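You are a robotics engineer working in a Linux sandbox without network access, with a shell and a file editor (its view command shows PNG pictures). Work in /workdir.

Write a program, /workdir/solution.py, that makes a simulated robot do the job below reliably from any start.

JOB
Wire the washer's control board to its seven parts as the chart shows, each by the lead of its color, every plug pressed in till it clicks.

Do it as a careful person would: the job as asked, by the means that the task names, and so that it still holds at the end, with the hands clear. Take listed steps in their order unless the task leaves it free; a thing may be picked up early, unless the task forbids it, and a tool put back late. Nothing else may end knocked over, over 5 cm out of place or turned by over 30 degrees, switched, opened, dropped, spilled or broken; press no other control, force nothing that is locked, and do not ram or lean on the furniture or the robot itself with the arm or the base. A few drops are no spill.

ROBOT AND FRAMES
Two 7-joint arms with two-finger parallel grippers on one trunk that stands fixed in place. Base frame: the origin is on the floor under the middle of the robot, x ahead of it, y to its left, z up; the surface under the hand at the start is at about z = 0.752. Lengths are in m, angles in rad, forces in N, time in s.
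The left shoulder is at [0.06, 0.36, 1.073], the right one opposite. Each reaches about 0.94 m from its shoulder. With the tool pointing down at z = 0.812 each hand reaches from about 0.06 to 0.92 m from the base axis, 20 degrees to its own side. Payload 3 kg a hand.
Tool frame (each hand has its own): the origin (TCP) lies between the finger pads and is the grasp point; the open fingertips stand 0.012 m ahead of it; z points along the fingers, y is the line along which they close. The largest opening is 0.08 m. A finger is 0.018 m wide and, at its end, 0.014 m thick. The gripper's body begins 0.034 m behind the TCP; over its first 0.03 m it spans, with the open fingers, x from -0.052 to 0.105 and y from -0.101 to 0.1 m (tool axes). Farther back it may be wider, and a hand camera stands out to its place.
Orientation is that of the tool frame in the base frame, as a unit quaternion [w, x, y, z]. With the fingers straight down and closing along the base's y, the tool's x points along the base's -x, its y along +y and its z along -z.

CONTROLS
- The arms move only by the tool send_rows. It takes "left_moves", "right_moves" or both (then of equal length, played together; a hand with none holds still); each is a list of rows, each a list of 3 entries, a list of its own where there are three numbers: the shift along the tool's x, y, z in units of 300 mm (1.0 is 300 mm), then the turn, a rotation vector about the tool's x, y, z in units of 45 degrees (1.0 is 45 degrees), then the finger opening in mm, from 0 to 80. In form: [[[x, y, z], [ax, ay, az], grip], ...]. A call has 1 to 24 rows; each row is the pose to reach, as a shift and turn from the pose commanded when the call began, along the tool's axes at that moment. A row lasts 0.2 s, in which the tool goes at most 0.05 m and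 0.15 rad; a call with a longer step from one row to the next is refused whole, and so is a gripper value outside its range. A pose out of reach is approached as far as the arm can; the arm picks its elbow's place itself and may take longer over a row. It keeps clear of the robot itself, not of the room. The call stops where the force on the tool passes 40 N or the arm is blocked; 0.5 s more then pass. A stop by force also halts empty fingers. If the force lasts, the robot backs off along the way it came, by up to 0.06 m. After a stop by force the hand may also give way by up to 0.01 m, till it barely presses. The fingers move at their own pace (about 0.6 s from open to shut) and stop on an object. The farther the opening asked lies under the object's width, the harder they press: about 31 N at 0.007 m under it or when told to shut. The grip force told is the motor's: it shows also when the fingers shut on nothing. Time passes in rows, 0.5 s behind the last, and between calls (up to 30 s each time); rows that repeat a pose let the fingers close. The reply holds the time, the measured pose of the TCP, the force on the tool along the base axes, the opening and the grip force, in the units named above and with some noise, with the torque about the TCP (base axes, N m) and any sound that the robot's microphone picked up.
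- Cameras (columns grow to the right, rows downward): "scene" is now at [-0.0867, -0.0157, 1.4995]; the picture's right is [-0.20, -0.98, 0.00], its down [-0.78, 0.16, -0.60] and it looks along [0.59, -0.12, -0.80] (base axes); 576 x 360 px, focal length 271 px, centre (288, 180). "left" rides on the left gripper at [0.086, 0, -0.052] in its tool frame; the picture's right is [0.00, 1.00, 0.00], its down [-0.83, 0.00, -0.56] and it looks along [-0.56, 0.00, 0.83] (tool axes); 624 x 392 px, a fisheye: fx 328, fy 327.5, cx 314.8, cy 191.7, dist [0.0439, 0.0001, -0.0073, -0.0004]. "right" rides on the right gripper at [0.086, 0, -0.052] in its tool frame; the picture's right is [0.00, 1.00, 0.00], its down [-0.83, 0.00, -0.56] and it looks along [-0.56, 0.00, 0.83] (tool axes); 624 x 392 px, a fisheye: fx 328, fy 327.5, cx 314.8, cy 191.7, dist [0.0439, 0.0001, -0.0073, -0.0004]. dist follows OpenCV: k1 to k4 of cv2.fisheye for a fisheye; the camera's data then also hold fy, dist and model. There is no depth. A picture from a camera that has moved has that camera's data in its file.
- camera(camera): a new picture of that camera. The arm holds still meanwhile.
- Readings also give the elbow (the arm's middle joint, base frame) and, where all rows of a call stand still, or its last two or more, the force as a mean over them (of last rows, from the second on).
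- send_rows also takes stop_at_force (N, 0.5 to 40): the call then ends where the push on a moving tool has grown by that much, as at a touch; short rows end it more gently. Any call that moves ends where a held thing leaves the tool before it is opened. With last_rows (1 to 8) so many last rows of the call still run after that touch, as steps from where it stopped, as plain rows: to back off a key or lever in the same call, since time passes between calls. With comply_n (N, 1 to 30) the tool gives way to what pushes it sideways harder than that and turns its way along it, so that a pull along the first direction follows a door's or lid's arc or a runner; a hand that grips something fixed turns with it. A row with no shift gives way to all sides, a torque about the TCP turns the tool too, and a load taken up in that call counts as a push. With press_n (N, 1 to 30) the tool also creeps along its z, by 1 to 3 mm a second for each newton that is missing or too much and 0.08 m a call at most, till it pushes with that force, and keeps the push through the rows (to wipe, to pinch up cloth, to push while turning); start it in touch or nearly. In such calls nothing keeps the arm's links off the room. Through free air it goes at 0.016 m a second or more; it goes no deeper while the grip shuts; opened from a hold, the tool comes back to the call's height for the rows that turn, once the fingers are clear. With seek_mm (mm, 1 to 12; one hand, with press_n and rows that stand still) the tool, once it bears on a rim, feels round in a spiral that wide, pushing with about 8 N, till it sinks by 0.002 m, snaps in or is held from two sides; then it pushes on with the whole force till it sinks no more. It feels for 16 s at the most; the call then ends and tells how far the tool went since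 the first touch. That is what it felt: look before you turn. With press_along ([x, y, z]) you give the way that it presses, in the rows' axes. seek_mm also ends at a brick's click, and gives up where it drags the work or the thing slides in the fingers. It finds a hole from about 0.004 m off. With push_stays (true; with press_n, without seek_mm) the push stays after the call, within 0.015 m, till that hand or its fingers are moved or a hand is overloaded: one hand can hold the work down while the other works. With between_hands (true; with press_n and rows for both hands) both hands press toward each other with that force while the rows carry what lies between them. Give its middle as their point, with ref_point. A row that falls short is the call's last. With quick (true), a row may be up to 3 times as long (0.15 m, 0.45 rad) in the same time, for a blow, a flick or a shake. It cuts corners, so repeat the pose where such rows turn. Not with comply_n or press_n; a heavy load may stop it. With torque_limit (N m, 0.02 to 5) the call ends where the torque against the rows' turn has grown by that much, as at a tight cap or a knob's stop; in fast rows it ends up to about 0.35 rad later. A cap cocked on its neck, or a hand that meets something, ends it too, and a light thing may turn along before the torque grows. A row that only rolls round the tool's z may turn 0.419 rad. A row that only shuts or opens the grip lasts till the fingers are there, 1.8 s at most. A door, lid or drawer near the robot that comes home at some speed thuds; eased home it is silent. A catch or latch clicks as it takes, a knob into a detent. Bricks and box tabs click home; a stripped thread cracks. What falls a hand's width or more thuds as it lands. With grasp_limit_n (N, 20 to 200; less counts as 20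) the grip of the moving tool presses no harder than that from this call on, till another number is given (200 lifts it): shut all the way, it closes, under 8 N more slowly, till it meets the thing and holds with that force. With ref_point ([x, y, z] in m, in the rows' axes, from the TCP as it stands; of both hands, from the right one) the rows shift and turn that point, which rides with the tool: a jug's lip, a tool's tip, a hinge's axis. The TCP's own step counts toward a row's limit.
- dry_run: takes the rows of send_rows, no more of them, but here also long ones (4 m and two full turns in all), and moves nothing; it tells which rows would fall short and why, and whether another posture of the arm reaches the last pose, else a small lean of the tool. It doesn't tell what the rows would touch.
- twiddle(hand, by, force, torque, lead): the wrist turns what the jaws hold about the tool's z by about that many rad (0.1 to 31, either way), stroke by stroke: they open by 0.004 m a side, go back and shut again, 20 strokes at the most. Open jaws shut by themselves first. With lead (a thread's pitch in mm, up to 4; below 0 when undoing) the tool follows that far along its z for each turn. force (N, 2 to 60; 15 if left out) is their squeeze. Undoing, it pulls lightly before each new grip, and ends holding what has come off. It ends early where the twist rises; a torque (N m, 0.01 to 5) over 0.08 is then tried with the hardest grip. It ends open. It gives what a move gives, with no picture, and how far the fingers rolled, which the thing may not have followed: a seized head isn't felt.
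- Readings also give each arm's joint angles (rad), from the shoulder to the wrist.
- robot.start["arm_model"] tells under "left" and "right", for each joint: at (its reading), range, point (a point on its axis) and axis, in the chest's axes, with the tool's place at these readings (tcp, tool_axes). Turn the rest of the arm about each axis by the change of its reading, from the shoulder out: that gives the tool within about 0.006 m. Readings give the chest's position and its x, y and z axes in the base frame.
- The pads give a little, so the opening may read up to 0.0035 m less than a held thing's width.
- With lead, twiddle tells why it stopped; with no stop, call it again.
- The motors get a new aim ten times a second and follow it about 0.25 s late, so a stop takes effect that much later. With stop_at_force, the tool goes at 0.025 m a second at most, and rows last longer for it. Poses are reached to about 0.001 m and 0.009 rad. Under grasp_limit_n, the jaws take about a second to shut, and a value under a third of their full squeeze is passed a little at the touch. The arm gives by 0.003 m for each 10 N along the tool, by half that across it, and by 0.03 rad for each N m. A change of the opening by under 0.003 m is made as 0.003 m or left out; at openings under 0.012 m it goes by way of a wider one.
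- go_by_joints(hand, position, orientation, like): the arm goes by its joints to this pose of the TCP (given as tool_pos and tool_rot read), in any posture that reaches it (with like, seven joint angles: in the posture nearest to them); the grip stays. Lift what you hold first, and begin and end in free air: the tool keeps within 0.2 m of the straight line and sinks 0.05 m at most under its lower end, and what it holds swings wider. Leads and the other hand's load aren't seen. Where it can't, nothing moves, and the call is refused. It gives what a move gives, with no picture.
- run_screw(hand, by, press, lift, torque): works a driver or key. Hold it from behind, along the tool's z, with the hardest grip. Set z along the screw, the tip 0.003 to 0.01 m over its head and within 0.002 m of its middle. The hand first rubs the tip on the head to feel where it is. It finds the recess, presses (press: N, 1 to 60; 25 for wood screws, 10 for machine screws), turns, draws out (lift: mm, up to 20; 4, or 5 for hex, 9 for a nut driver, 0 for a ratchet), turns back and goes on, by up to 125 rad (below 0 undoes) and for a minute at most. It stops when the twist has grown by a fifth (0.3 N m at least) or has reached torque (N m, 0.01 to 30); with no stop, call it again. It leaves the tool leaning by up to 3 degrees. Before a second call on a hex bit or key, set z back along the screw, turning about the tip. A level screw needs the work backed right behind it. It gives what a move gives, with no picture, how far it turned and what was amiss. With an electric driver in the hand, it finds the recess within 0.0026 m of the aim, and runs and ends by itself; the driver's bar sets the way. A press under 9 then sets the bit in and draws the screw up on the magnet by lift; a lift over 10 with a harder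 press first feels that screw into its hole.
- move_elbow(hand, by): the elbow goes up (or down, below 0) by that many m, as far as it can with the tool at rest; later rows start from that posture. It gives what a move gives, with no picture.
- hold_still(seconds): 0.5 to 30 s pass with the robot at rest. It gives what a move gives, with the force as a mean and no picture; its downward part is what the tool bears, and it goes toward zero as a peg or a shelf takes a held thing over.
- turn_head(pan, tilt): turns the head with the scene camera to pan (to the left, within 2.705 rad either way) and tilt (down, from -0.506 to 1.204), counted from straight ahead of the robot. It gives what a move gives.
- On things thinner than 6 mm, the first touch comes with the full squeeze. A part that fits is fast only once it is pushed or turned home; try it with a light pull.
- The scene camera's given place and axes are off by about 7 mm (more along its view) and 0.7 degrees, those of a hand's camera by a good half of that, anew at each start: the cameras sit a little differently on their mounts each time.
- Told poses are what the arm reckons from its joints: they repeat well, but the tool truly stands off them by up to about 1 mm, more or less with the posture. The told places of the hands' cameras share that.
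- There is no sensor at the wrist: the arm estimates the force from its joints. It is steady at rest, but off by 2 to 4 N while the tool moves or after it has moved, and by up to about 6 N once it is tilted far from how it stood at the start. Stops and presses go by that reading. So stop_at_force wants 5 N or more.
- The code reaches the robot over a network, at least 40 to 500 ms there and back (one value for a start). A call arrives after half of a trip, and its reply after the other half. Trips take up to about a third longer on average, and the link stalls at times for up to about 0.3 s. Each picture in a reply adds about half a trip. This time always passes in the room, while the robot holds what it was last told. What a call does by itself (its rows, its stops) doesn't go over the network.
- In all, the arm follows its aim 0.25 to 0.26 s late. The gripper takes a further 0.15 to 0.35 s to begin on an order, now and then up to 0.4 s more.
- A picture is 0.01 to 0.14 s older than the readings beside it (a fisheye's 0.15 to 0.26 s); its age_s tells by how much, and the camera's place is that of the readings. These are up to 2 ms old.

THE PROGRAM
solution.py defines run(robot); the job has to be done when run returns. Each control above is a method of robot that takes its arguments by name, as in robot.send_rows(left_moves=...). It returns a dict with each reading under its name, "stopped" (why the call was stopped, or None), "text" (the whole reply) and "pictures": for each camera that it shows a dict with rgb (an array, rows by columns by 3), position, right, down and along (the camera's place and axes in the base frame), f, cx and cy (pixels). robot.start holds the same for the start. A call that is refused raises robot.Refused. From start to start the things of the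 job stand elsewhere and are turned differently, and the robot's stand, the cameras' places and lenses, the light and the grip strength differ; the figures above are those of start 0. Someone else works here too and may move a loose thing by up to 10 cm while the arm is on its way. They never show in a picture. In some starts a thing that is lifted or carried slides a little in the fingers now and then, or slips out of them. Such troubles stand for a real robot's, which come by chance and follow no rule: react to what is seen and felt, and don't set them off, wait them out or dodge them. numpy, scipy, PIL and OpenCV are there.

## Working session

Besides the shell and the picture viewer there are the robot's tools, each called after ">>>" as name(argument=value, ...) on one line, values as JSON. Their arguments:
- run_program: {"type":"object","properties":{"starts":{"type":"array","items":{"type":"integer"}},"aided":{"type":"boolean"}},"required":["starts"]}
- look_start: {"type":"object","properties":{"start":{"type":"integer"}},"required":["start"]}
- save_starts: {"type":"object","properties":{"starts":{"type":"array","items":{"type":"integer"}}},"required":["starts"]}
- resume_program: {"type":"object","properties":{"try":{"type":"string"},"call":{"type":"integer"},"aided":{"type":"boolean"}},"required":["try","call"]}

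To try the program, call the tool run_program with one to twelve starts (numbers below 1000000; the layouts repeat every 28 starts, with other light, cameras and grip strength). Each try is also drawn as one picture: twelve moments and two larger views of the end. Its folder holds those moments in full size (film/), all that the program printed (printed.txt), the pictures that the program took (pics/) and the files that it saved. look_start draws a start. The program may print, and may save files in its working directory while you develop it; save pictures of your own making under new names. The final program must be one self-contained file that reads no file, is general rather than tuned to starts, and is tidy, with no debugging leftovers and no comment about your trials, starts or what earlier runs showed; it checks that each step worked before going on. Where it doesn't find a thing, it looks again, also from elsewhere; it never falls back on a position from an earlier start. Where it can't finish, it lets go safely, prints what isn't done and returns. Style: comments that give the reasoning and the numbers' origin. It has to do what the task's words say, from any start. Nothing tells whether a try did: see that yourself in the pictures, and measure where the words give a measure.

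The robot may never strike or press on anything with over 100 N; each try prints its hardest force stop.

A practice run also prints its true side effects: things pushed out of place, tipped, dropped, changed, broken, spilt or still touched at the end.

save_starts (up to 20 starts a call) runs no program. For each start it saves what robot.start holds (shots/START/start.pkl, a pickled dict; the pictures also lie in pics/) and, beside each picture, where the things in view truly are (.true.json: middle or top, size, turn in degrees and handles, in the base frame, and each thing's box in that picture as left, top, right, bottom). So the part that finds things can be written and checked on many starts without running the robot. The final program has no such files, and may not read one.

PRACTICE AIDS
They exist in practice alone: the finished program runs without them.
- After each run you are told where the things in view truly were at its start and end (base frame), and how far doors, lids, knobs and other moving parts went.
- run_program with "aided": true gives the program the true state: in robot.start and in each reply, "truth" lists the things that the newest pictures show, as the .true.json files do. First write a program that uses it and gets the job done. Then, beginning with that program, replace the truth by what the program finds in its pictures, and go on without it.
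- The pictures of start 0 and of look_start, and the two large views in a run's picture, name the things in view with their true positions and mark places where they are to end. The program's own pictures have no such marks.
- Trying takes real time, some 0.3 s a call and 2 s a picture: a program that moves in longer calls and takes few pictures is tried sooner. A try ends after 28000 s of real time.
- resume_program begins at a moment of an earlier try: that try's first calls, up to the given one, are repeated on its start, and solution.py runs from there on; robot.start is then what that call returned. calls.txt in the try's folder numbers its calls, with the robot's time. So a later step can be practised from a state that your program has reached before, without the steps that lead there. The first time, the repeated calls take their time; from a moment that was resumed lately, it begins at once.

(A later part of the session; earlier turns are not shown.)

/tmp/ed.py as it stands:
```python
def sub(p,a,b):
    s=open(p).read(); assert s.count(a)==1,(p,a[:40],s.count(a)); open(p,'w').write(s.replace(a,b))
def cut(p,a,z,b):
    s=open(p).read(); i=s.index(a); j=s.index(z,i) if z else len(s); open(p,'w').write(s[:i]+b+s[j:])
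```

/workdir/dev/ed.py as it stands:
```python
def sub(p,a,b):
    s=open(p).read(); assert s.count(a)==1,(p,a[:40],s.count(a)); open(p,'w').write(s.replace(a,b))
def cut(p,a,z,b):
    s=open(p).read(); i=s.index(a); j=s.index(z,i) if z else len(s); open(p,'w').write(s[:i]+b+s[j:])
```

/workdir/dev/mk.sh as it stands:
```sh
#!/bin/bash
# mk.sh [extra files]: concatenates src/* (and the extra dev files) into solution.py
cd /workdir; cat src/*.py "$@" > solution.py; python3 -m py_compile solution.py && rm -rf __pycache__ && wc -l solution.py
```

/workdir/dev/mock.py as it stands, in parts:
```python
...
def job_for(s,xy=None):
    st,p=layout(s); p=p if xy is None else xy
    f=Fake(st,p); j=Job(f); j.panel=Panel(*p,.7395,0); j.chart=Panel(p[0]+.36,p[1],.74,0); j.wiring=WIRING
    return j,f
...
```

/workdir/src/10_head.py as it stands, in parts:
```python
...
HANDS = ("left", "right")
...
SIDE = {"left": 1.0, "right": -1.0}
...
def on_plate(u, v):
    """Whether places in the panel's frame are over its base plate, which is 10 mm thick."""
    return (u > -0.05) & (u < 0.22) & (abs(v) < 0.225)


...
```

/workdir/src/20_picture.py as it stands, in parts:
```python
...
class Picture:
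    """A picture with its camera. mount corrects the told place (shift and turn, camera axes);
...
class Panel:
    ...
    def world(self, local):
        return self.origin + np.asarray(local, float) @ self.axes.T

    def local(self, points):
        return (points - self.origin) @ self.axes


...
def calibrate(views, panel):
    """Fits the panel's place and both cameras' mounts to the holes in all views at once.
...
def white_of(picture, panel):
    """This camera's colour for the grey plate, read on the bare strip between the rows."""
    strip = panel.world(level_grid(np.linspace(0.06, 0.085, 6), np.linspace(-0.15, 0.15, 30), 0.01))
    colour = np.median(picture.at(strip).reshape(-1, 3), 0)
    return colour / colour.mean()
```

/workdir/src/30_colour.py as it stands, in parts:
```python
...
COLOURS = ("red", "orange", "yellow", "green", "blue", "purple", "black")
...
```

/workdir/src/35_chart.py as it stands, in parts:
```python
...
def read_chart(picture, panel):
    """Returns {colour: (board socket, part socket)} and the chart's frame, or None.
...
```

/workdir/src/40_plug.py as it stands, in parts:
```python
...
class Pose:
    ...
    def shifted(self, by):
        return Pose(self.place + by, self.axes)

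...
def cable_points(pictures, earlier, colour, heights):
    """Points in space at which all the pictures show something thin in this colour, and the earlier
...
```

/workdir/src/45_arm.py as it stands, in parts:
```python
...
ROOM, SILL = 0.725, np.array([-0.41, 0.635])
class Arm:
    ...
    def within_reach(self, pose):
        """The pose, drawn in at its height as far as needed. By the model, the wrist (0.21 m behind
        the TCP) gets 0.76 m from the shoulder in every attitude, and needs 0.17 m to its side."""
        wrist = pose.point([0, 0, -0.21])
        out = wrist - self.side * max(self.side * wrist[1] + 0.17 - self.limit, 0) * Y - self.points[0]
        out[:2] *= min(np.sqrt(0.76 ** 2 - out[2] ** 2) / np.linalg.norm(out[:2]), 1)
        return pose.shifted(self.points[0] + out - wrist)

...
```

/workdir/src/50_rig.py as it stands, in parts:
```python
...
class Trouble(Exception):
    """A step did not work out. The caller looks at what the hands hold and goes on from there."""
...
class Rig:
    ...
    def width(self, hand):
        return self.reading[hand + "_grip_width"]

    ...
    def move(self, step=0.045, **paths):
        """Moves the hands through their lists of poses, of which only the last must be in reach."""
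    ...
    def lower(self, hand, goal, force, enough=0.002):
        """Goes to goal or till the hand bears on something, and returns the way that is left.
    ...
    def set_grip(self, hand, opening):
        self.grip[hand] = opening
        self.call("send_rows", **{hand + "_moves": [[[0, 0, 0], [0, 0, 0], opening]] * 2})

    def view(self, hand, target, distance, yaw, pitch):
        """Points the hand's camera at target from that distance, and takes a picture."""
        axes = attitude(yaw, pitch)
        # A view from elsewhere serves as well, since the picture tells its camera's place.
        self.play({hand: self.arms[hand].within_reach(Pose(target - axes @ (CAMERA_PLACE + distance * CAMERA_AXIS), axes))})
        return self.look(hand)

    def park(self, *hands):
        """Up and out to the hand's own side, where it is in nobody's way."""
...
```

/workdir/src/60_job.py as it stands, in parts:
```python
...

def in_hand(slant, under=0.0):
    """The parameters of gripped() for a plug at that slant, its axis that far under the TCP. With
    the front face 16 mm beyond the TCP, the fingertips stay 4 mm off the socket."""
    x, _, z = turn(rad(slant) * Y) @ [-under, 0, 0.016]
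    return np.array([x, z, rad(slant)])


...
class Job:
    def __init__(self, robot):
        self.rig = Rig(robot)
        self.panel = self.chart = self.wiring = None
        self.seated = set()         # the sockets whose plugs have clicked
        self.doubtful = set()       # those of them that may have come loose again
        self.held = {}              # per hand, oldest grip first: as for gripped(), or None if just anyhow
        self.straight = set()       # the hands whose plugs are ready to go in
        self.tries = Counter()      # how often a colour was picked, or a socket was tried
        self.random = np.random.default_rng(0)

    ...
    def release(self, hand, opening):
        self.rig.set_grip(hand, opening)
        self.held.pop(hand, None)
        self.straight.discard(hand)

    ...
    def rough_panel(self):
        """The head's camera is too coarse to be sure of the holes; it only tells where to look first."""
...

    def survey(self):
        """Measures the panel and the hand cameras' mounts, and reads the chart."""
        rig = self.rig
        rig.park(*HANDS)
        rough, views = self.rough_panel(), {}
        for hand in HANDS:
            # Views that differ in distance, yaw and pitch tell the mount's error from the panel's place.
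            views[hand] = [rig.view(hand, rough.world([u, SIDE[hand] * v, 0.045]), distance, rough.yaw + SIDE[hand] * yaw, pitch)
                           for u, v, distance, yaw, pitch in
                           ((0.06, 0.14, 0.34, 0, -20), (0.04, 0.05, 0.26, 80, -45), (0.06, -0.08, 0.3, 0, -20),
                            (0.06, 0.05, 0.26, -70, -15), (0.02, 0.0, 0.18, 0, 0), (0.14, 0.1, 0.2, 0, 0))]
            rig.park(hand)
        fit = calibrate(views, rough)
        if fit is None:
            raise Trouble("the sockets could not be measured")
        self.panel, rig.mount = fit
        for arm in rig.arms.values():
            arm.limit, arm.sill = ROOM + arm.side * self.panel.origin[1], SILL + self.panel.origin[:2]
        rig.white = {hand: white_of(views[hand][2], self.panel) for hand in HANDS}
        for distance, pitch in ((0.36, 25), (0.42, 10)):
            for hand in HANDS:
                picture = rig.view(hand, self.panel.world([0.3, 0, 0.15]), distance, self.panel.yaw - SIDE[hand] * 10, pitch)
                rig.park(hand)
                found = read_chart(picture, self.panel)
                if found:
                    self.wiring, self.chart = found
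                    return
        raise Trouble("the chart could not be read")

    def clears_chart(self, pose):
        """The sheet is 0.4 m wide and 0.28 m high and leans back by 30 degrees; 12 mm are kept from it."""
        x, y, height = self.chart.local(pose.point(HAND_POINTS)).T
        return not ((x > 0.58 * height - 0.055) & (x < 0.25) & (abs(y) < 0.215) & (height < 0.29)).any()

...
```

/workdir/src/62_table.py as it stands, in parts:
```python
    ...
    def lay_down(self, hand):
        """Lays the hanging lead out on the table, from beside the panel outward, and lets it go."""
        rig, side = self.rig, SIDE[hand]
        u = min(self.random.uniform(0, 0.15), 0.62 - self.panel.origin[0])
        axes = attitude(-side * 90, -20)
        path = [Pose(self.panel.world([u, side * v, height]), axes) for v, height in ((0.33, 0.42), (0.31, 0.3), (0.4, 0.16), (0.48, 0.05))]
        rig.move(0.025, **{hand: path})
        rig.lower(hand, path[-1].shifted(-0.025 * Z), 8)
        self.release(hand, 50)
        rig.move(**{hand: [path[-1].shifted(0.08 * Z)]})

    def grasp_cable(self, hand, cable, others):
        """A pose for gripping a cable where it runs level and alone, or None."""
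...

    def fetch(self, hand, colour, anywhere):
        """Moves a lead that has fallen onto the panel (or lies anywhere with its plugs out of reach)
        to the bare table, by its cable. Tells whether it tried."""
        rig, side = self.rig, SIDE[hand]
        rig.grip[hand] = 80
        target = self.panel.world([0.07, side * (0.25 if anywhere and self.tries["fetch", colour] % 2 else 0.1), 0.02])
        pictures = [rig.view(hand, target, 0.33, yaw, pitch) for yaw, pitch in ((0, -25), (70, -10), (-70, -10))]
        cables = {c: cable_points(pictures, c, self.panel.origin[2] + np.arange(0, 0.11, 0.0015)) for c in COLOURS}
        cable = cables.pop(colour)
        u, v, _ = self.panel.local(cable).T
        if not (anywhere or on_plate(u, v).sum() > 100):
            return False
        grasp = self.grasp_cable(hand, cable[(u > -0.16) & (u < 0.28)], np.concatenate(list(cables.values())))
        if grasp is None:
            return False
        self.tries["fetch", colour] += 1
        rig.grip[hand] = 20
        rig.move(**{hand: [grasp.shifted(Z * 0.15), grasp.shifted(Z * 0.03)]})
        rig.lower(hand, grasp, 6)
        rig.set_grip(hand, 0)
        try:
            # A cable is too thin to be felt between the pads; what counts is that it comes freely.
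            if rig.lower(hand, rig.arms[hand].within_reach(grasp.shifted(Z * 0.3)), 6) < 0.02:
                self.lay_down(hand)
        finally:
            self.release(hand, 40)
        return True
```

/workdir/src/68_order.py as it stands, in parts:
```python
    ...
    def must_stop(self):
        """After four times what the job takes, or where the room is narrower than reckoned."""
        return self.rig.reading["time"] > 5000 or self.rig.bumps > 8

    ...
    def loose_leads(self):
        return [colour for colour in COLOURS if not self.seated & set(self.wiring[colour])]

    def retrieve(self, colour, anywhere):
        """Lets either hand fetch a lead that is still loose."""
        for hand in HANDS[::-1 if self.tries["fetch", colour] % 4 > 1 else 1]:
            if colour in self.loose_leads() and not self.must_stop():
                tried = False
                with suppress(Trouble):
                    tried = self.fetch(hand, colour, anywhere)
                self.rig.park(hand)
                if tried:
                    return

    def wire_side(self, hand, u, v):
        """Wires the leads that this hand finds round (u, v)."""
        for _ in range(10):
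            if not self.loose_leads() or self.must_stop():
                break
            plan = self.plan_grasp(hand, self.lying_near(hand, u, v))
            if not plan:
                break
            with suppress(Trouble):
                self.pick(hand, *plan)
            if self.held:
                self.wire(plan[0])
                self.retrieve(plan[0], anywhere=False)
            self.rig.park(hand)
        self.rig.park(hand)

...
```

```bash
cd /workdir && python3 - <<'E'
exec(open('dev/ed.py').read())
p='src/60_job.py'
sub(p,'''def in_hand(slant''','''# The survey's views: the spot looked at (panel frame, y to the hand's own side), distance, yaw and
# pitch. Views that differ in all of these tell a camera's error from the panel's place.
VIEWS = ((0.06, 0.14, 0.34, 0, -20), (0.07, 0.11, 0.31, -70, -10), (0.07, 0.11, 0.31, 70, -10),
         (0.04, 0.05, 0.26, 80, -45), (0.06, -0.08, 0.3, 0, -20), (0.06, 0.05, 0.26, -70, -15),
         (0.02, 0.0, 0.18, 0, 0), (0.14, 0.1, 0.2, 0, 0))


def in_hand(slant''')
cut(p,'    def survey(self):','    def clears_chart','''    def view_panel(self, hand, views, aside=0.0):
        side, panel = SIDE[hand], self.panel
        self.rig.grip[hand] = 80
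        return [self.rig.view(hand, panel.world([u, side * (v + aside), 0.045]), distance, panel.yaw + side * yaw, pitch)
                for u, v, distance, yaw, pitch in views]

    def survey(self):
        """Measures the panel and the hand cameras' mounts, and reads the chart."""
        rig = self.rig
        rig.park(*HANDS)
        for aside in (0, -0.05, 0.03):
            self.panel = self.rough_panel()
            for hand in HANDS:
                self.bare[hand] = self.view_panel(hand, VIEWS, aside)
                rig.park(hand)
            fit = calibrate(self.bare, self.panel)
            if fit:
                break
        else:
            raise Trouble("the sockets could not be measured")
        self.panel, rig.mount = fit
        for hand, arm in rig.arms.items():
            arm.limit, arm.sill = ROOM + arm.side * self.panel.origin[1], SILL + self.panel.origin[:2]
            rig.white[hand] = white_of(self.bare[hand][4], self.panel)
            self.bare[hand] = [Picture(view.data, rig.mount[hand], rig.white[hand]) for view in self.bare[hand][:3]]
        for distance, pitch in ((0.36, 25), (0.42, 10), (0.32, 18)):
            for hand in HANDS:
                picture = rig.view(hand, self.panel.world([0.3, 0, 0.15]), distance, self.panel.yaw - SIDE[hand] * 10, pitch)
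                rig.park(hand)
                found = read_chart(picture, self.panel)
                if found:
                    self.wiring, self.chart = found
                    return
        raise Trouble("the chart could not be read")

''')
sub(p,'''        self.seated = set() ''','''        self.bare = {}              # per hand, its pictures of the panel without leads
        self.seated = set() ''')
p='src/62_table.py'
sub(p,'((0.33, 0.42), (0.31, 0.3), (0.4, 0.16), (0.48, 0.05))','((0.31, 0.42), (0.3, 0.3), (0.36, 0.16), (0.44, 0.05))')
cut(p,'    def fetch(self',None,'''    def fetch(self, hand, colour, anywhere):
        """Moves a lead that has fallen onto the panel (or lies anywhere with its plugs out of reach)
        to the bare table, by its cable. False if this hand finds nothing to take hold of."""
        rig = self.rig
        pictures = self.view_panel(hand, VIEWS[:3], self.random.choice([0, 0.15]) if anywhere else 0)
        heights = self.panel.origin[2] + np.arange(0, 0.11, 0.0015)
        cables = {c: cable_points(pictures, self.bare[hand], c, heights) for c in COLOURS}
        cable = cables.pop(colour)
        u, v, _ = self.panel.local(cable).T
        if not (anywhere or on_plate(u, v).sum() > 100):        # 1 cm of cable gives some 200 points
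            return False
        grasp = self.grasp_cable(hand, cable[(u > -0.16) & (u < 0.28)], np.concatenate(list(cables.values())))
        if grasp is None:
            return False
        rig.grip[hand] = 20
        rig.move(**{hand: [grasp.shifted(Z * 0.15), grasp.shifted(Z * 0.03)]})
        try:
            if rig.lower(hand, grasp, 6) > 0.01:
                raise Trouble("something lies in the fingers' way")
            rig.set_grip(hand, 0)
            if not 0.0008 < rig.width(hand) < 0.007:        # a cable reads 2 mm, and may lie double
                raise Trouble("the cable was missed")
            if rig.lower(hand, rig.arms[hand].within_reach(grasp.shifted(Z * 0.3)), 6) > 0.02:
                raise Trouble("the cable does not come freely")
            self.lay_down(hand)
        finally:
            self.release(hand, 26)
        return True

''')
p='src/68_order.py'
cut(p,'    def retrieve(self','    def wire_side','''    def retrieve(self, colour, anywhere):
        """Lets the hands try to fetch a lead that is still loose, till one has done it."""
        for hand in self.random.permutation(HANDS).tolist():
            for _ in range(3):
                try:
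                    if colour not in self.loose_leads() or self.must_stop() or self.fetch(hand, colour, anywhere):
                        return
                    break
                except Trouble:
                    continue
                finally:
                    self.rig.park(hand)

''')
E
cat dev/mock.py; sed -n '/def park/,$p' src/50_rig.py
```

```text
# offline run of the choreography on the arm model (no vision, no leads)
exec(open('/workdir/dev/off.py').read())
ST=pickle.load(open('/workdir/shots/0/start.pkl','rb'))
WIRING=dict(red=(2,8),orange=(3,12),yellow=(1,7),green=(6,11),blue=(4,10),purple=(0,9),black=(5,13))
class Fake:
    class Refused(Exception): pass
    def __init__(s,start,py):
        s.start=dict(start); s.A={h:Arm(start,h) for h in HANDS}; s.q={h:np.array(start[h+'_joint angles']) for h in HANDS}; s.w={h:.08 for h in HANDS}
        s.px,s.py=py; s.sill=9; s.out=-9; s.swings=0; s.log=[]; s.calls=0; s.start.update(s.reply()); s.low=9
    def pose(s,h): return s.A[h].links(s.q[h][None])[0].first()
    def reply(s,heard=None):
        r=dict(stopped=None,heard=heard,text='',time=0)
        for h in HANDS:
            P=s.pose(h); r[h+'_tool_pos']=P.place; r[h+'_tool_rot']=np.roll(Rotation.from_matrix(P.axes).as_quat(),1); r[h+'_joint angles']=s.q[h].copy(); r[h+'_grip_width']=s.w[h]
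        return r
    def note(s,h):
        T,P,A=s.A[h].links(s.q[h][None]); sd=SIDE[h]
        o=max((sd*P[0,[3,5],1]+.065*abs(A[0,[3,5],1])+.065).max(),(sd*T.first().point(HAND_POINTS)[:,1]).max())-sd*s.py
        if h=='left': s.sill=min(s.sill,np.linalg.norm(np.maximum(((P[0,1]+.075*A[0,1])[:2]-s.px*X[:2]-s.py*Y[:2]-SILL)*[1,-1],0))-.065)
        s.out=max(s.out,o); s.low=min(s.low,P[0,3,2])
    def send_rows(s,**k):
        s.calls+=1
        hs=[h for h in HANDS if h+'_moves' in k]; P={h:s.pose(h) for h in hs}
        for i in range(len(k[hs[0]+'_moves'])):
            bad=False
            for h in hs:
                r=k[h+'_moves'][i]; g=P[h]@Pose(np.array(r[0])*.3,turn(np.array(r[1])*rad(45)))
                s.q[h]=s.A[h].toward(s.q[h][None],g)[0][0]; s.w[h]=max(r[2]/1000,s.shut[h]) if r[2]==0 else r[2]/1000; s.note(h)
                a,b=apart(s.pose(h),g)
                if a>.003 or b>.02:
                    s.q[h]=s.A[h].toward(s.q[h][None],g)[0][0]; a,b=apart(s.pose(h),g); bad|=a>.003 or b>.02
            if bad: break
        return s.reply('snap' if 'press_n' in k else None)
    shut={'left':.0155,'right':.0155}
    def go_by_joints(s,hand,position,orientation,like):
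        g=Pose(position,Rotation.from_quat(np.roll(orientation,-1)).as_matrix()); q=np.array(like,float)[None]
        for _ in range(5): q=s.A[hand].toward(q,g)[0]
        q0=s.q[hand]; big=abs(q[0]-q0).max()>.5
        for t in np.linspace(0,1,8 if big else 2)[1:]: s.q[hand]=q0+t*(q[0]-q0); s.note(hand)
        if big: s.log.append(('reset',hand,np.round(q0,1).tolist()))
        s.swings+=1; return s.reply()
    def hold_still(s,seconds): return s.reply()
_w=Rig.width
def width(self,hand):
    if sys._getframe(1).f_code.co_name=='straighten' and self.robot.w[hand]<.02: return self.robot.nose
    return _w(self,hand)
Rig.width=width; Rig.look=lambda self,hand:None
likeness=lambda *a,**k:None
RND=np.random.default_rng(1)
def fit_plug(views,poses,start,spread,trust=0): return poses(start[None]).first(),.9,start
KINK=[0]
def loose_plug(views,places):
    a=RND.uniform(0,6.3); v=np.r_[places.mean(0)+RND.normal(0,.012,3),RND.uniform(0,2),KINK[0]*np.cos(a),KINK[0]*np.sin(a)]; return loose(v[None]).first(),.9,v
def layout(s):
    st=pickle.load(open(f'/workdir/shots/{s}/start.pkl','rb')); pn,_=find_panel(Picture(st['pictures']['scene']))
    return st,np.round((pn.values[:2]-[.005,0])*20)/20+[.005,0]
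def job_for(s,xy=None):
    st,p=layout(s); p=p if xy is None else xy
    f=Fake(st,p); j=Job(f); j.panel=Panel(*p,.7395,0); j.chart=Panel(p[0]+.36,p[1],.74,0); j.wiring=WIRING
    return j,f
_play=Rig.play
def play(self,goals,*a,**k):
    r=_play(self,goals,*a,**k)
    if r:
        fr=sys._getframe(1)
        while fr.f_code.co_name in('move','lower'): fr=fr.f_back
        h='left' if 'left' in r else 'right'
        self.robot.log.append((fr.f_code.co_name,fr.f_lineno,r[4:22],np.round(goals[h].place,2).tolist(),np.round(self.robot.q[h],1).tolist()))
    return r
Rig.play=play
def lead(j,f,hand,colour,values):
    f.nose=RND.choice([.0075,.011]); f.log.append(colour)
    j.look_down(hand,j.panel.world([.08,SIDE[hand]*.33,0]),.42); j.look_down(hand,np.r_[values[0],values[1]+SIDE[hand]*.085,.74],.24)
    plan=j.plan_grasp(hand,[(0,colour,values)])
    if not plan: f.log.append('NO PLAN'); return
    if plan[-1] is None: f.log.append('loose')
    try: j.pick(hand,*plan)
    except Trouble as t: f.log.append(('pick',str(t)))
    try: j.wire(colour)
    except Trouble as t: f.log.append(('WIRE',str(t))); j.held={}; j.straight=set(); j.rig.park(*HANDS)
def whole(xy,s=0):
    j,f=job_for(s,xy)
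    for h in HANDS: j.rig.arms[h].limit=ROOM+SIDE[h]*xy[1]; j.rig.arms[h].sill=SILL+xy
    j.rig.park(*HANDS)
    for hand,colour,u in (('left','blue',-.08),('left','orange',.03),('left','yellow',.12),('left','green',.24),('right','purple',-.08),('right','red',.05),('right','black',.15)):
        sd=SIDE[hand]; lead(j,f,hand,colour,np.array([xy[0]+u+RND.normal(0,.02),xy[1]+sd*RND.uniform(.25,.34),-sd*rad(90)+RND.uniform(-.5,.5)]))
    out=[];c=None
    for l in f.log:
        if l in COLOURS: c=l
        elif not out or (c,l[:3])!=(out[-1][0],out[-1][1][:3]): out.append((c,l))
    print(xy,'out',round(f.out,3),'sill',round(f.sill,3),'low',round(f.low,2),'swings',f.swings,'calls',f.calls,'open',j.open_leads())
    for o in out[:int(os.environ.get('N',6))]: print('    ',o)
if __name__=='__main__':
    for xy in eval(sys.argv[1]) if len(sys.argv)>1 else [(.355,.05),(.405,-.15),(.605,-.1),(.605,0),(.505,-.1)]: whole(np.array(xy))
    def park(self, *hands):
        """Up and out to the hand's own side, where it is in nobody's way."""
        for hand in hands:
            now = self.pose(hand)
            home = Pose([0.42, SIDE[hand] * min(0.46, self.arms[hand].limit - 0.2), 1.12], attitude(0, 0))
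            if now.place[2] < 1.02:
                self.play({hand: self.arms[hand].within_reach(Pose(np.r_[now.place[:2], 1.04], now.axes))})
            if self.play({hand: home}) or np.abs(self.reading[hand + "_joint angles"])[[0, 2, 4]].max() > 1.6:
                self.set_posture(hand, home, POSTURE)
```

```bash
cd /workdir && python3 - <<'E'
exec(open('dev/ed.py').read())
p='src/62_table.py'
sub(p,'''6) > 0.02:
                raise Trouble("the cable does not''','''6) > 0.02:
                rig.lower(hand, grasp, 6)
                raise Trouble("the cable does not''')
E
cat > dev/t31.py <<'E'
__name__='x'
exec(open('/workdir/dev/mock.py').read())
seen=set()
for s in range(28):
    j,f=job_for(s)
    key=tuple(np.round(j.panel.origin[:2],3))
    if key in seen: continue
    seen.add(key)
    j.rig.park(*HANDS)
    for h in HANDS:
        j.view_panel(h,VIEWS); j.rig.park(h)
    print(s,np.array(key),'out',round(f.out,3),'sill',round(f.sill,3),'swings',f.swings,[l for l in f.log][:3])
E
python3 dev/t31.py
```

```text
0 [ 0.505 -0.1  ] out 0.662 sill 0.037 swings 2 []
1 [0.555 0.   ] out 0.56 sill 0.136 swings 4 []
2 [ 0.505 -0.05 ] out 0.614 sill 0.089 swings 2 []
3 [ 0.405 -0.05 ] out 0.611 sill 0.111 swings 3 []
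4 [0.355 0.05 ] out 0.577 sill 0.219 swings 4 []
5 [0.455 0.   ] out 0.554 sill 0.139 swings 4 []
7 [0.605 0.   ] out 0.554 sill 0.137 swings 6 []
8 [ 0.555 -0.05 ] out 0.61 sill 0.088 swings 4 []
10 [0.405 0.   ] out 0.56 sill 0.156 swings 3 []
11 [ 0.555 -0.1  ] out 0.654 sill 0.038 swings 3 []
14 [ 0.405 -0.1  ] out 0.663 sill 0.072 swings 1 []
17 [ 0.455 -0.1  ] out 0.656 sill 0.045 swings 1 []
22 [ 0.605 -0.1  ] out 0.657 sill 0.038 swings 4 []
24 [ 0.405 -0.15 ] out 0.71 sill 0.038 swings 0 []
```

```bash
cd /workdir && dev/mk.sh dev/debug.py && python3 dev/mock.py "[(.405,-.15)]"
```

```text
1482 solution.py
[ 0.405 -0.15 ] out 0.714 sill 0.021 low 1.2 swings 84 calls 527 open []
```

>>> run_program(starts=[80,83,84,85,96,97,105,91,106,99,100,101])

```text
start 80: the program ran to its end; ended at 1428 s after 808 calls; force stops 0; side effects: none; picture: runs/026_start80/film.png
truly, at the start (base frame, m): yellow lead middle [0.5, 0.259, 0.743]; yellow plug middle [0.478, 0.158, 0.748], turned -90.0 degrees; yellow plug middle [0.52, 0.158, 0.748], turned -88.0 degrees; red lead middle [0.481, -0.528, 0.743]; red plug middle [0.459, -0.426, 0.748], turned -92.0 degrees; red plug middle [0.501, -0.426, 0.748], turned -93.0 degrees; purple lead middle [0.293, -0.499, 0.743]; purple plug middle [0.316, -0.398, 0.748], turned -113.0 degrees; purple plug middle [0.355, -0.416, 0.748], turned -111.0 degrees; blue lead middle [0.335, 0.237, 0.743]; blue plug middle [0.309, 0.137, 0.748], turned -96.0 degrees; blue plug middle [0.351, 0.134, 0.748], turned -92.0 degrees; green lead middle [0.719, 0.191, 0.743]; green plug middle [0.662, 0.105, 0.748], turned -111.0 degrees; green plug middle [0.7, 0.089, 0.748], turned -115.0 degrees; orange lead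 middle [0.41, 0.269, 0.743]
truly, at the end (base frame, m): yellow lead middle [0.499, -0.043, 0.808]; yellow plug middle [0.56, 0.036, 0.804], turned 1.0 degrees; yellow plug middle [0.405, -0.066, 0.784], turned -180.0 degrees; red lead middle [0.47, -0.034, 0.812]; red plug middle [0.56, -0.026, 0.804], turned 180.0 degrees; red plug middle [0.405, -0.108, 0.784], turned 0.0 degrees; purple lead middle [0.469, -0.093, 0.819]; purple plug middle [0.405, -0.024, 0.784], turned 0.0 degrees; purple plug middle [0.56, -0.088, 0.804], turned 180.0 degrees; blue lead middle [0.493, -0.208, 0.81]; blue plug middle [0.56, -0.15, 0.804], turned 0.0 degrees; blue plug middle [0.405, -0.192, 0.784], turned 180.0 degrees; green lead middle [0.477, -0.211, 0.808]; green plug middle [0.405, -0.276, 0.784], turned 180.0 degrees; green plug middle [0.56, -0.212, 0.804], turned 0.0 degrees; orange lead middle [0.503, -0.191, 0.807]
All seven leads are plugged in.

start 83: the program ran to its end; ended at 1539 s after 864 calls; force stops 1, the hardest at 40 N; side effects: none; picture: runs/026_start83/film.png
truly, at the start (base frame, m): yellow lead middle [0.499, 0.233, 0.743]; yellow plug middle [0.496, 0.129, 0.748], turned -80.0 degrees; yellow plug middle [0.537, 0.137, 0.748], turned -78.0 degrees; red lead middle [0.465, -0.538, 0.743]; red plug middle [0.46, -0.434, 0.748], turned -102.0 degrees; red plug middle [0.501, -0.441, 0.748], turned -103.0 degrees; purple lead middle [0.328, -0.514, 0.743]; purple plug middle [0.318, -0.41, 0.748], turned -97.0 degrees; purple plug middle [0.36, -0.415, 0.748], turned -93.0 degrees; blue lead middle [0.372, 0.242, 0.744]; blue plug middle [0.322, 0.15, 0.748], turned -179.0 degrees; blue plug middle [0.362, 0.14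, 0.748], turned -153.0 degrees; green lead middle [0.682, 0.21, 0.743]; green plug middle [0.616, 0.13, 0.748], turned -117.0 degrees; green plug middle [0.653, 0.11, 0.748], turned -121.0 degrees; orange lead middle [0.423, 0.221, 0.744]
truly, at the end (base frame, m): yellow lead middle [0.498, -0.043, 0.808]; yellow plug middle [0.56, 0.036, 0.804], turned 1.0 degrees; yellow plug middle [0.405, -0.066, 0.784], turned 180.0 degrees; red lead middle [0.47, -0.033, 0.812]; red plug middle [0.56, -0.026, 0.804], turned 180.0 degrees; red plug middle [0.405, -0.108, 0.784], turned 0.0 degrees; purple lead middle [0.466, -0.091, 0.836]; purple plug middle [0.405, -0.024, 0.784], turned 0.0 degrees; purple plug middle [0.56, -0.088, 0.804], turned -180.0 degrees; blue lead middle [0.475, -0.121, 0.828]; blue plug middle [0.405, -0.192, 0.784], turned 0.0 degrees; blue plug middle [0.56, -0.15, 0.804], turned 180.0 degrees; green lead middle [0.479, -0.219, 0.8]; green plug middle [0.405, -0.276, 0.784], turned -180.0 degrees; green plug middle [0.56, -0.212, 0.804], turned 0.0 degrees; orange lead middle [0.464, -0.234, 0.819]
All seven leads are plugged in.

start 84: the program ran to its end; ended at 1853 s after 1085 calls; force stops 0; side effects: none; picture: runs/026_start84/film.png
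truly, at the start (base frame, m): yellow lead middle [0.547, 0.31, 0.745]; yellow plug middle [0.547, 0.206, 0.748], turned -78.0 degrees; yellow plug middle [0.586, 0.215, 0.748], turned -138.0 degrees; red lead middle [0.578, -0.47, 0.743]; red plug middle [0.507, -0.392, 0.748], turned -65.0 degrees; red plug middle [0.545, -0.373, 0.748], turned -66.0 degrees; purple lead middle [0.377, -0.509, 0.743]; purple plug middle [0.342, -0.411, 0.748], turned -82.0 degrees; purple plug middle [0.384, -0.405, 0.748], turned -79.0 degrees; blue lead middle [0.355, 0.285, 0.743]; blue plug middle [0.365, 0.181, 0.748], turned -75.0 degrees; blue plug middle [0.405, 0.193, 0.748], turned -72.0 degrees; green lead middle [0.725, 0.278, 0.743]; green plug middle [0.656, 0.2, 0.748], turned -119.0 degrees; green plug middle [0.692, 0.179, 0.748], turned -123.0 degrees; orange lead middle [0.521, 0.31, 0.744]
truly, at the end (base frame, m): yellow lead middle [0.518, 0.062, 0.806]; yellow plug middle [0.455, -0.016, 0.784], turned -180.0 degrees; yellow plug middle [0.61, 0.086, 0.804], turned 0.0 degrees; red lead middle [0.552, -0.046, 0.802]; red plug middle [0.455, -0.058, 0.784], turned 0.0 degrees; red plug middle [0.61, 0.024, 0.804], turned -180.0 degrees; purple lead middle [0.52, -0.044, 0.821]; purple plug middle [0.455, 0.026, 0.784], turned 0.0 degrees; purple plug middle [0.61, -0.038, 0.804], turned -180.0 degrees; blue lead middle [0.546, -0.155, 0.809]; blue plug middle [0.61, -0.1, 0.804], turned 0.0 degrees; blue plug middle [0.455, -0.142, 0.784], turned 180.0 degrees; green lead middle [0.533, -0.166, 0.796]; green plug middle [0.455, -0.226, 0.784], turned -180.0 degrees; green plug middle [0.61, -0.162, 0.804], turned 0.0 degrees; orange lead middle [0.55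, -0.136, 0.824]
All seven leads are plugged in.

start 85: the program ran to its end; ended at 1455 s after 876 calls; force stops 0; side effects: none; picture: runs/026_start85/film.png
truly, at the start (base frame, m): yellow lead middle [0.674, 0.418, 0.743]; yellow plug middle [0.63, 0.324, 0.748], turned -103.0 degrees; yellow plug middle [0.671, 0.315, 0.748], turned -101.0 degrees; red lead middle [0.541, -0.405, 0.745]; red plug middle [0.575, -0.307, 0.748], turned -123.0 degrees; red plug middle [0.612, -0.329, 0.748], turned -119.0 degrees; purple lead middle [0.545, -0.396, 0.744]; purple plug middle [0.478, -0.318, 0.748], turned -64.0 degrees; purple plug middle [0.516, -0.295, 0.748], turned 118.0 degrees; blue lead middle [0.516, 0.375, 0.743]; blue plug middle [0.462, 0.287, 0.748], turned -112.0 degrees; blue plug middle [0.501, 0.272, 0.748], turned -109.0 degrees; green lead middle [0.863, 0.367, 0.743]; green plug middle [0.803, 0.282, 0.748], turned -112.0 degrees; green plug middle [0.842, 0.265, 0.748], turned -116.0 degrees; orange lead middle [0.592, 0.371, 0.743]
truly, at the end (base frame, m): yellow lead middle [0.644, 0.122, 0.797]; yellow plug middle [0.71, 0.186, 0.804], turned 1.0 degrees; yellow plug middle [0.555, 0.084, 0.784], turned -179.0 degrees; red lead middle [0.649, 0.057, 0.801]; red plug middle [0.555, 0.042, 0.784], turned 0.0 degrees; red plug middle [0.71, 0.124, 0.804], turned -180.0 degrees; purple lead middle [0.647, 0.123, 0.814]; purple plug middle [0.71, 0.062, 0.804], turned -180.0 degrees; purple plug middle [0.555, 0.126, 0.784], turned 0.0 degrees; blue lead middle [0.642, -0.057, 0.808]; blue plug middle [0.71, 0.0, 0.804], turned 0.0 degrees; blue plug middle [0.555, -0.042, 0.784], turned 180.0 degrees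; green lead middle [0.627, -0.062, 0.806]; green plug middle [0.555, -0.126, 0.784], turned -180.0 degrees; green plug middle [0.71, -0.062, 0.804], turned 0.0 degrees; orange lead middle [0.653, -0.04, 0.81]
All seven leads are plugged in.

start 96: the program ran to its end; ended at 1568 s after 797 calls; force stops 0; side effects: none; picture: runs/026_start96/film.png
truly, at the start (base frame, m): yellow lead middle [0.662, 0.325, 0.744]; yellow plug middle [0.635, 0.228, 0.748], turned -74.0 degrees; yellow plug middle [0.677, 0.218, 0.748], turned -52.0 degrees; red lead middle [0.654, -0.475, 0.745]; red plug middle [0.583, -0.398, 0.748], turned -58.0 degrees; red plug middle [0.62, -0.379, 0.748], turned -63.0 degrees; purple lead middle [0.49, -0.483, 0.743]; purple plug middle [0.459, -0.384, 0.748], turned -84.0 degrees; purple plug middle [0.501, -0.38, 0.748], turned -81.0 degrees; blue lead middle [0.468, 0.281, 0.743]; blue plug middle [0.438, 0.182, 0.748], turned -98.0 degrees; blue plug middle [0.479, 0.178, 0.748], turned -94.0 degrees; green lead middle [0.701, 0.335, 0.744]; green plug middle [0.721, 0.233, 0.748], turned -69.0 degrees; green plug middle [0.753, 0.246, 0.748], turned -52.0 degrees; orange lead middle [0.548, 0.292, 0.743]
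truly, at the end (base frame, m): yellow lead middle [0.65, 0.005, 0.814]; yellow plug middle [0.71, 0.086, 0.804], turned 0.0 degrees; yellow plug middle [0.555, -0.016, 0.784], turned -180.0 degrees; red lead middle [0.649, -0.045, 0.804]; red plug middle [0.555, -0.058, 0.784], turned 0.0 degrees; red plug middle [0.71, 0.024, 0.804], turned -180.0 degrees; purple lead middle [0.619, -0.043, 0.823]; purple plug middle [0.555, 0.026, 0.784], turned 0.0 degrees; purple plug middle [0.71, -0.038, 0.804], turned 180.0 degrees; blue lead middle [0.642, -0.158, 0.812]; blue plug middle [0.71, -0.1, 0.804], turned 0.0 degrees; blue plug middle [0.555, -0.142, 0.784], turned 180.0 degrees; green lead middle [0.628, -0.162, 0.808]; green plug middle [0.555, -0.226, 0.784], turned -180.0 degrees; green plug middle [0.71, -0.162, 0.804], turned 0.0 degrees; orange lead middle [0.612, -0.186, 0.821]
All seven leads are plugged in.

start 97: the program ran to its end; ended at 1271 s after 767 calls; force stops 1, the hardest at 41 N; side effects: none; picture: runs/026_start97/film.png
truly, at the start (base frame, m): yellow lead middle [0.614, 0.312, 0.744]; yellow plug middle [0.585, 0.222, 0.748], turned -103.0 degrees; yellow plug middle [0.622, 0.201, 0.748], turned -89.0 degrees; red lead middle [0.567, -0.503, 0.743]; red plug middle [0.53, -0.407, 0.748], turned -78.0 degrees; red plug middle [0.571, -0.399, 0.748], turned -95.0 degrees; purple lead middle [0.4, -0.421, 0.743]; purple plug middle [0.39, -0.317, 0.748], turned -96.0 degrees; purple plug middle [0.432, -0.322, 0.748], turned -93.0 degrees; blue lead middle [0.441, 0.297, 0.744]; blue plug middle [0.397, 0.201, 0.748], turned -120.0 degrees; blue plug middle [0.442, 0.195, 0.748], turned -104.0 degrees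; green lead middle [0.644, 0.309, 0.745]; green plug middle [0.677, 0.204, 0.748], turned -165.0 degrees; green plug middle [0.706, 0.236, 0.748], turned -73.0 degrees; orange lead middle [0.445, 0.208, 0.743]
truly, at the end (base frame, m): yellow lead middle [0.6, 0.006, 0.811]; yellow plug middle [0.66, 0.086, 0.804], turned 1.0 degrees; yellow plug middle [0.505, -0.016, 0.784], turned 180.0 degrees; red lead middle [0.563, 0.014, 0.835]; red plug middle [0.66, 0.024, 0.804], turned -180.0 degrees; red plug middle [0.505, -0.058, 0.784], turned 0.0 degrees; purple lead middle [0.597, 0.029, 0.809]; purple plug middle [0.66, -0.038, 0.804], turned 179.0 degrees; purple plug middle [0.505, 0.026, 0.784], turned 0.0 degrees; blue lead middle [0.597, -0.156, 0.811]; blue plug middle [0.66, -0.1, 0.804], turned 0.0 degrees; blue plug middle [0.505, -0.142, 0.784], turned 180.0 degrees; green lead middle [0.598, -0.231, 0.827]; green plug middle [0.66, -0.162, 0.804], turned -1.0 degrees; green plug middle [0.505, -0.226, 0.784], turned 180.0 degrees; orange lead middle [0.603, -0.135, 0.833]
All seven leads are plugged in.

start 105: the program ran to its end; ended at 1457 s after 833 calls; force stops 0; side effects: none; picture: runs/026_start105/film.png
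truly, at the start (base frame, m): yellow lead middle [0.582, 0.285, 0.744]; yellow plug middle [0.589, 0.186, 0.748], turned -51.0 degrees; yellow plug middle [0.627, 0.189, 0.748], turned 17.0 degrees; red lead middle [0.53, -0.494, 0.743]; red plug middle [0.541, -0.39, 0.748], turned -110.0 degrees; red plug middle [0.581, -0.403, 0.748], turned -111.0 degrees; purple lead middle [0.46, -0.515, 0.743]; purple plug middle [0.426, -0.416, 0.748], turned -83.0 degrees; purple plug middle [0.468, -0.411, 0.748], turned -80.0 degrees; blue lead middle [0.411, 0.313, 0.743]; blue plug middle [0.426, 0.21, 0.748], turned -73.0 degrees; blue plug middle [0.466, 0.224, 0.748], turned -69.0 degrees; green lead middle [0.768, 0.234, 0.743]; green plug middle [0.765, 0.13, 0.748], turned -79.0 degrees; green plug middle [0.806, 0.137, 0.748], turned -83.0 degrees; orange lead middle [0.532, 0.269, 0.744]
truly, at the end (base frame, m): yellow lead middle [0.563, 0.064, 0.823]; yellow plug middle [0.505, -0.016, 0.784], turned 180.0 degrees; yellow plug middle [0.66, 0.086, 0.804], turned 0.0 degrees; red lead middle [0.599, -0.044, 0.804]; red plug middle [0.505, -0.058, 0.784], turned 0.0 degrees; red plug middle [0.66, 0.024, 0.804], turned -180.0 degrees; purple lead middle [0.57, -0.041, 0.823]; purple plug middle [0.505, 0.026, 0.784], turned 0.0 degrees; purple plug middle [0.66, -0.038, 0.804], turned -180.0 degrees; blue lead middle [0.597, -0.159, 0.816]; blue plug middle [0.66, -0.1, 0.804], turned 0.0 degrees; blue plug middle [0.505, -0.142, 0.784], turned 179.0 degrees; green lead middle [0.583, -0.168, 0.797]; green plug middle [0.505, -0.226, 0.784], turned 180.0 degrees; green plug middle [0.66, -0.162, 0.804], turned 0.0 degrees; orange lead middle [0.598,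 -0.137, 0.811]
All seven leads are plugged in.

start 91: the program ran to its end; ended at 1492 s after 773 calls; force stops 0; side effects: none; picture: runs/026_start91/film.png
truly, at the start (base frame, m): yellow lead middle [0.73, 0.366, 0.743]; yellow plug middle [0.691, 0.271, 0.748], turned -100.0 degrees; yellow plug middle [0.732, 0.263, 0.748], turned -98.0 degrees; red lead middle [0.651, -0.404, 0.743]; red plug middle [0.619, -0.305, 0.748], turned -86.0 degrees; red plug middle [0.661, -0.301, 0.748], turned -87.0 degrees; purple lead middle [0.507, -0.261, 0.743]; purple plug middle [0.489, -0.159, 0.748], turned -92.0 degrees; purple plug middle [0.531, -0.16, 0.748], turned -89.0 degrees; blue lead middle [0.549, 0.376, 0.745]; blue plug middle [0.498, 0.285, 0.748], turned -103.0 degrees; blue plug middle [0.536, 0.274, 0.748], turned -107.0 degrees; green lead middle [0.869, 0.384, 0.743]; green plug middle [0.817, 0.294, 0.748], turned -108.0 degrees; green plug middle [0.856, 0.281, 0.748], turned -112.0 degrees; orange lead middle [0.575, 0.368, 0.745]
truly, at the end (base frame, m): yellow lead middle [0.702, 0.105, 0.812]; yellow plug middle [0.761, 0.186, 0.804], turned 0.0 degrees; yellow plug middle [0.605, 0.084, 0.784], turned -180.0 degrees; red lead middle [0.699, 0.057, 0.818]; red plug middle [0.605, 0.042, 0.784], turned 0.0 degrees; red plug middle [0.76, 0.124, 0.804], turned -180.0 degrees; purple lead middle [0.674, 0.054, 0.822]; purple plug middle [0.605, 0.126, 0.784], turned 0.0 degrees; purple plug middle [0.76, 0.061, 0.804], turned -180.0 degrees; blue lead middle [0.684, 0.005, 0.798]; blue plug middle [0.605, -0.042, 0.784], turned -180.0 degrees; blue plug middle [0.76, 0.0, 0.804], turned 0.0 degrees;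 green lead middle [0.678, -0.065, 0.8]; green plug middle [0.605, -0.126, 0.784], turned 180.0 degrees; green plug middle [0.76, -0.062, 0.804], turned 0.0 degrees; orange lead middle [0.662, -0.085, 0.823]
All seven leads are plugged in.

start 106: the program ran to its end; ended at 1783 s after 991 calls; force stops 0; side effects: none; picture: runs/026_start106/film.png
truly, at the start (base frame, m): yellow lead middle [0.722, 0.302, 0.743]; yellow plug middle [0.683, 0.206, 0.748], turned -100.0 degrees; yellow plug middle [0.725, 0.199, 0.748], turned -98.0 degrees; red lead middle [0.625, -0.491, 0.743]; red plug middle [0.622, -0.387, 0.748], turned -103.0 degrees; red plug middle [0.664, -0.395, 0.748], turned -104.0 degrees; purple lead middle [0.556, -0.515, 0.743]; purple plug middle [0.542, -0.412, 0.748], turned -94.0 degrees; purple plug middle [0.584, -0.414, 0.748], turned -91.0 degrees; blue lead middle [0.512, 0.309, 0.743]; blue plug middle [0.489, 0.208, 0.748], turned -94.0 degrees; blue plug middle [0.531, 0.207, 0.748], turned -90.0 degrees; green lead middle [0.884, 0.261, 0.743]; green plug middle [0.853, 0.162, 0.748], turned -95.0 degrees; green plug middle [0.894, 0.158, 0.748], turned -99.0 degrees; orange lead middle [0.6, 0.299, 0.743]
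truly, at the end (base frame, m): yellow lead middle [0.7, 0.006, 0.812]; yellow plug middle [0.76, 0.086, 0.804], turned 1.0 degrees; yellow plug middle [0.605, -0.016, 0.784], turned -180.0 degrees; red lead middle [0.664, 0.014, 0.834]; red plug middle [0.76, 0.024, 0.804], turned -180.0 degrees; red plug middle [0.605, -0.058, 0.784], turned 0.0 degrees; purple lead middle [0.67, -0.042, 0.823]; purple plug middle [0.605, 0.026, 0.784], turned 0.0 degrees; purple plug middle [0.76, -0.038, 0.804], turned -180.0 degrees; blue lead middle [0.679, -0.088, 0.803]; blue plug middle [0.605, -0.142, 0.784], turned -180.0 degrees; blue plug middle [0.76, -0.1, 0.804], turned 0.0 degrees; green lead middle [0.675, -0.162, 0.804]; green plug middle [0.605, -0.226, 0.784], turned -180.0 degrees; green plug middle [0.76, -0.162, 0.804], turned 0.0 degrees; orange lead middle [0.663, -0.184, 0.818]
All seven leads are plugged in.

start 99: the program ran to its end; ended at 1241 s after 753 calls; force stops 0; side effects: none; picture: runs/026_start99/film.png
truly, at the start (base frame, m): yellow lead middle [0.669, 0.339, 0.743]; yellow plug middle [0.637, 0.241, 0.748], turned -96.0 degrees; yellow plug middle [0.678, 0.236, 0.748], turned -94.0 degrees; red lead middle [0.647, -0.416, 0.743]; red plug middle [0.58, -0.336, 0.748], turned -65.0 degrees; red plug middle [0.618, -0.317, 0.748], turned -66.0 degrees; purple lead middle [0.51, -0.425, 0.743]; purple plug middle [0.484, -0.325, 0.748], turned -87.0 degrees; purple plug middle [0.526, -0.322, 0.748], turned -84.0 degrees; blue lead middle [0.467, 0.358, 0.743]; blue plug middle [0.491, 0.257, 0.748], turned -67.0 degrees; blue plug middle [0.529, 0.275, 0.748], turned -123.0 degrees; green lead middle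 [0.732, 0.371, 0.743]; green plug middle [0.727, 0.267, 0.748], turned -80.0 degrees; green plug middle [0.769, 0.274, 0.748], turned -84.0 degrees; orange lead middle [0.56, 0.322, 0.743]
truly, at the end (base frame, m): yellow lead middle [0.65, 0.057, 0.811]; yellow plug middle [0.71, 0.136, 0.804], turned 1.0 degrees; yellow plug middle [0.555, 0.034, 0.784], turned 180.0 degrees; red lead middle [0.615, 0.065, 0.826]; red plug middle [0.71, 0.074, 0.804], turned 179.0 degrees; red plug middle [0.555, -0.008, 0.784], turned 0.0 degrees; purple lead middle [0.646, 0.081, 0.838]; purple plug middle [0.71, 0.012, 0.804], turned 180.0 degrees; purple plug middle [0.555, 0.076, 0.784], turned 0.0 degrees; blue lead middle [0.641, -0.111, 0.836]; blue plug middle [0.71, -0.05, 0.804], turned 0.0 degrees; blue plug middle [0.555, -0.092, 0.784], turned -180.0 degrees; green lead middle [0.627, -0.113, 0.804]; green plug middle [0.555, -0.176, 0.784], turned -179.0 degrees; green plug middle [0.71, -0.112, 0.804], turned 0.0 degrees; orange lead middle [0.623, -0.126, 0.819]
All seven leads are plugged in.

start 100: the program ran to its end; ended at 1369 s after 788 calls; force stops 0; side effects: none; picture: runs/026_start100/film.png
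truly, at the start (base frame, m): yellow lead middle [0.6, 0.285, 0.743]; yellow plug middle [0.58, 0.183, 0.748], turned -89.0 degrees; yellow plug middle [0.622, 0.184, 0.748], turned -87.0 degrees; red lead middle [0.61, -0.51, 0.743]; red plug middle [0.553, -0.424, 0.748], turned -71.0 degrees; red plug middle [0.592, -0.408, 0.748], turned -72.0 degrees; purple lead middle [0.415, -0.454, 0.743]; purple plug middle [0.388, -0.354, 0.748], turned -87.0 degrees; purple plug middle [0.43, -0.351, 0.748], turned -84.0 degrees; blue lead middle [0.443, 0.296, 0.743]; blue plug middle [0.408, 0.198, 0.748], turned -100.0 degrees; blue plug middle [0.449, 0.192, 0.748], turned -97.0 degrees; green lead middle [0.695, 0.293, 0.743]; green plug middle [0.692, 0.189, 0.748], turned -78.0 degrees; green plug middle [0.733, 0.196, 0.748], turned -83.0 degrees; orange lead middle [0.534, 0.305, 0.743]
truly, at the end (base frame, m): yellow lead middle [0.601, 0.005, 0.815]; yellow plug middle [0.66, 0.086, 0.804], turned 1.0 degrees; yellow plug middle [0.505, -0.016, 0.784], turned 180.0 degrees; red lead middle [0.603, -0.042, 0.822]; red plug middle [0.505, -0.058, 0.784], turned 0.0 degrees; red plug middle [0.66, 0.024, 0.804], turned -180.0 degrees; purple lead middle [0.595, 0.03, 0.817]; purple plug middle [0.66, -0.038, 0.804], turned 180.0 degrees; purple plug middle [0.505, 0.026, 0.784], turned 0.0 degrees; blue lead middle [0.58, -0.094, 0.8]; blue plug middle [0.505, -0.142, 0.784], turned -180.0 degrees; blue plug middle [0.66, -0.1, 0.804], turned 0.0 degrees; green lead middle [0.576, -0.175, 0.808]; green plug middle [0.505, -0.226, 0.784], turned 180.0 degrees; green plug middle [0.66, -0.162, 0.804], turned 0.0 degrees; orange lead middle [0.564, -0.185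, 0.819]
All seven leads are plugged in.

start 101: the program ran to its end; ended at 1470 s after 928 calls; force stops 0; side effects: none; picture: runs/026_start101/film.png
truly, at the start (base frame, m): yellow lead middle [0.572, 0.305, 0.744]; yellow plug middle [0.544, 0.205, 0.748], turned -71.0 degrees; yellow plug middle [0.586, 0.203, 0.748], turned -95.0 degrees; red lead middle [0.497, -0.516, 0.744]; red plug middle [0.507, -0.414, 0.748], turned -107.0 degrees; red plug middle [0.547, -0.424, 0.748], turned -127.0 degrees; purple lead middle [0.442, -0.489, 0.744]; purple plug middle [0.401, -0.393, 0.748], turned 133.0 degrees; purple plug middle [0.442, -0.385, 0.748], turned -170.0 degrees; blue lead middle [0.377, 0.272, 0.743]; blue plug middle [0.368, 0.169, 0.748], turned -86.0 degrees; blue plug middle [0.41, 0.173, 0.748], turned -83.0 degrees; green lead middle [0.612, 0.288, 0.744]; green plug middle [0.634, 0.186, 0.748], turned -117.0 degrees; green plug middle [0.672, 0.204, 0.748], turned -147.0 degrees; orange lead middle [0.477, 0.304, 0.743]
truly, at the end (base frame, m): yellow lead middle [0.517, 0.063, 0.816]; yellow plug middle [0.455, -0.016, 0.784], turned -180.0 degrees; yellow plug middle [0.61, 0.086, 0.804], turned 0.0 degrees; red lead middle [0.547, -0.04, 0.797]; red plug middle [0.455, -0.058, 0.784], turned 0.0 degrees; red plug middle [0.61, 0.024, 0.804], turned 180.0 degrees; purple lead middle [0.54, 0.026, 0.829]; purple plug middle [0.455, 0.026, 0.784], turned 180.0 degrees; purple plug middle [0.61, -0.038, 0.804], turned 0.0 degrees; blue lead middle [0.544, -0.157, 0.807]; blue plug middle [0.61, -0.1, 0.804], turned 0.0 degrees; blue plug middle [0.455, -0.142, 0.784], turned 180.0 degrees; green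 lead middle [0.527, -0.161, 0.807]; green plug middle [0.454, -0.226, 0.784], turned -180.0 degrees; green plug middle [0.61, -0.162, 0.804], turned 0.0 degrees; orange lead middle [0.552, -0.141, 0.809]
All seven leads are plugged in.
```

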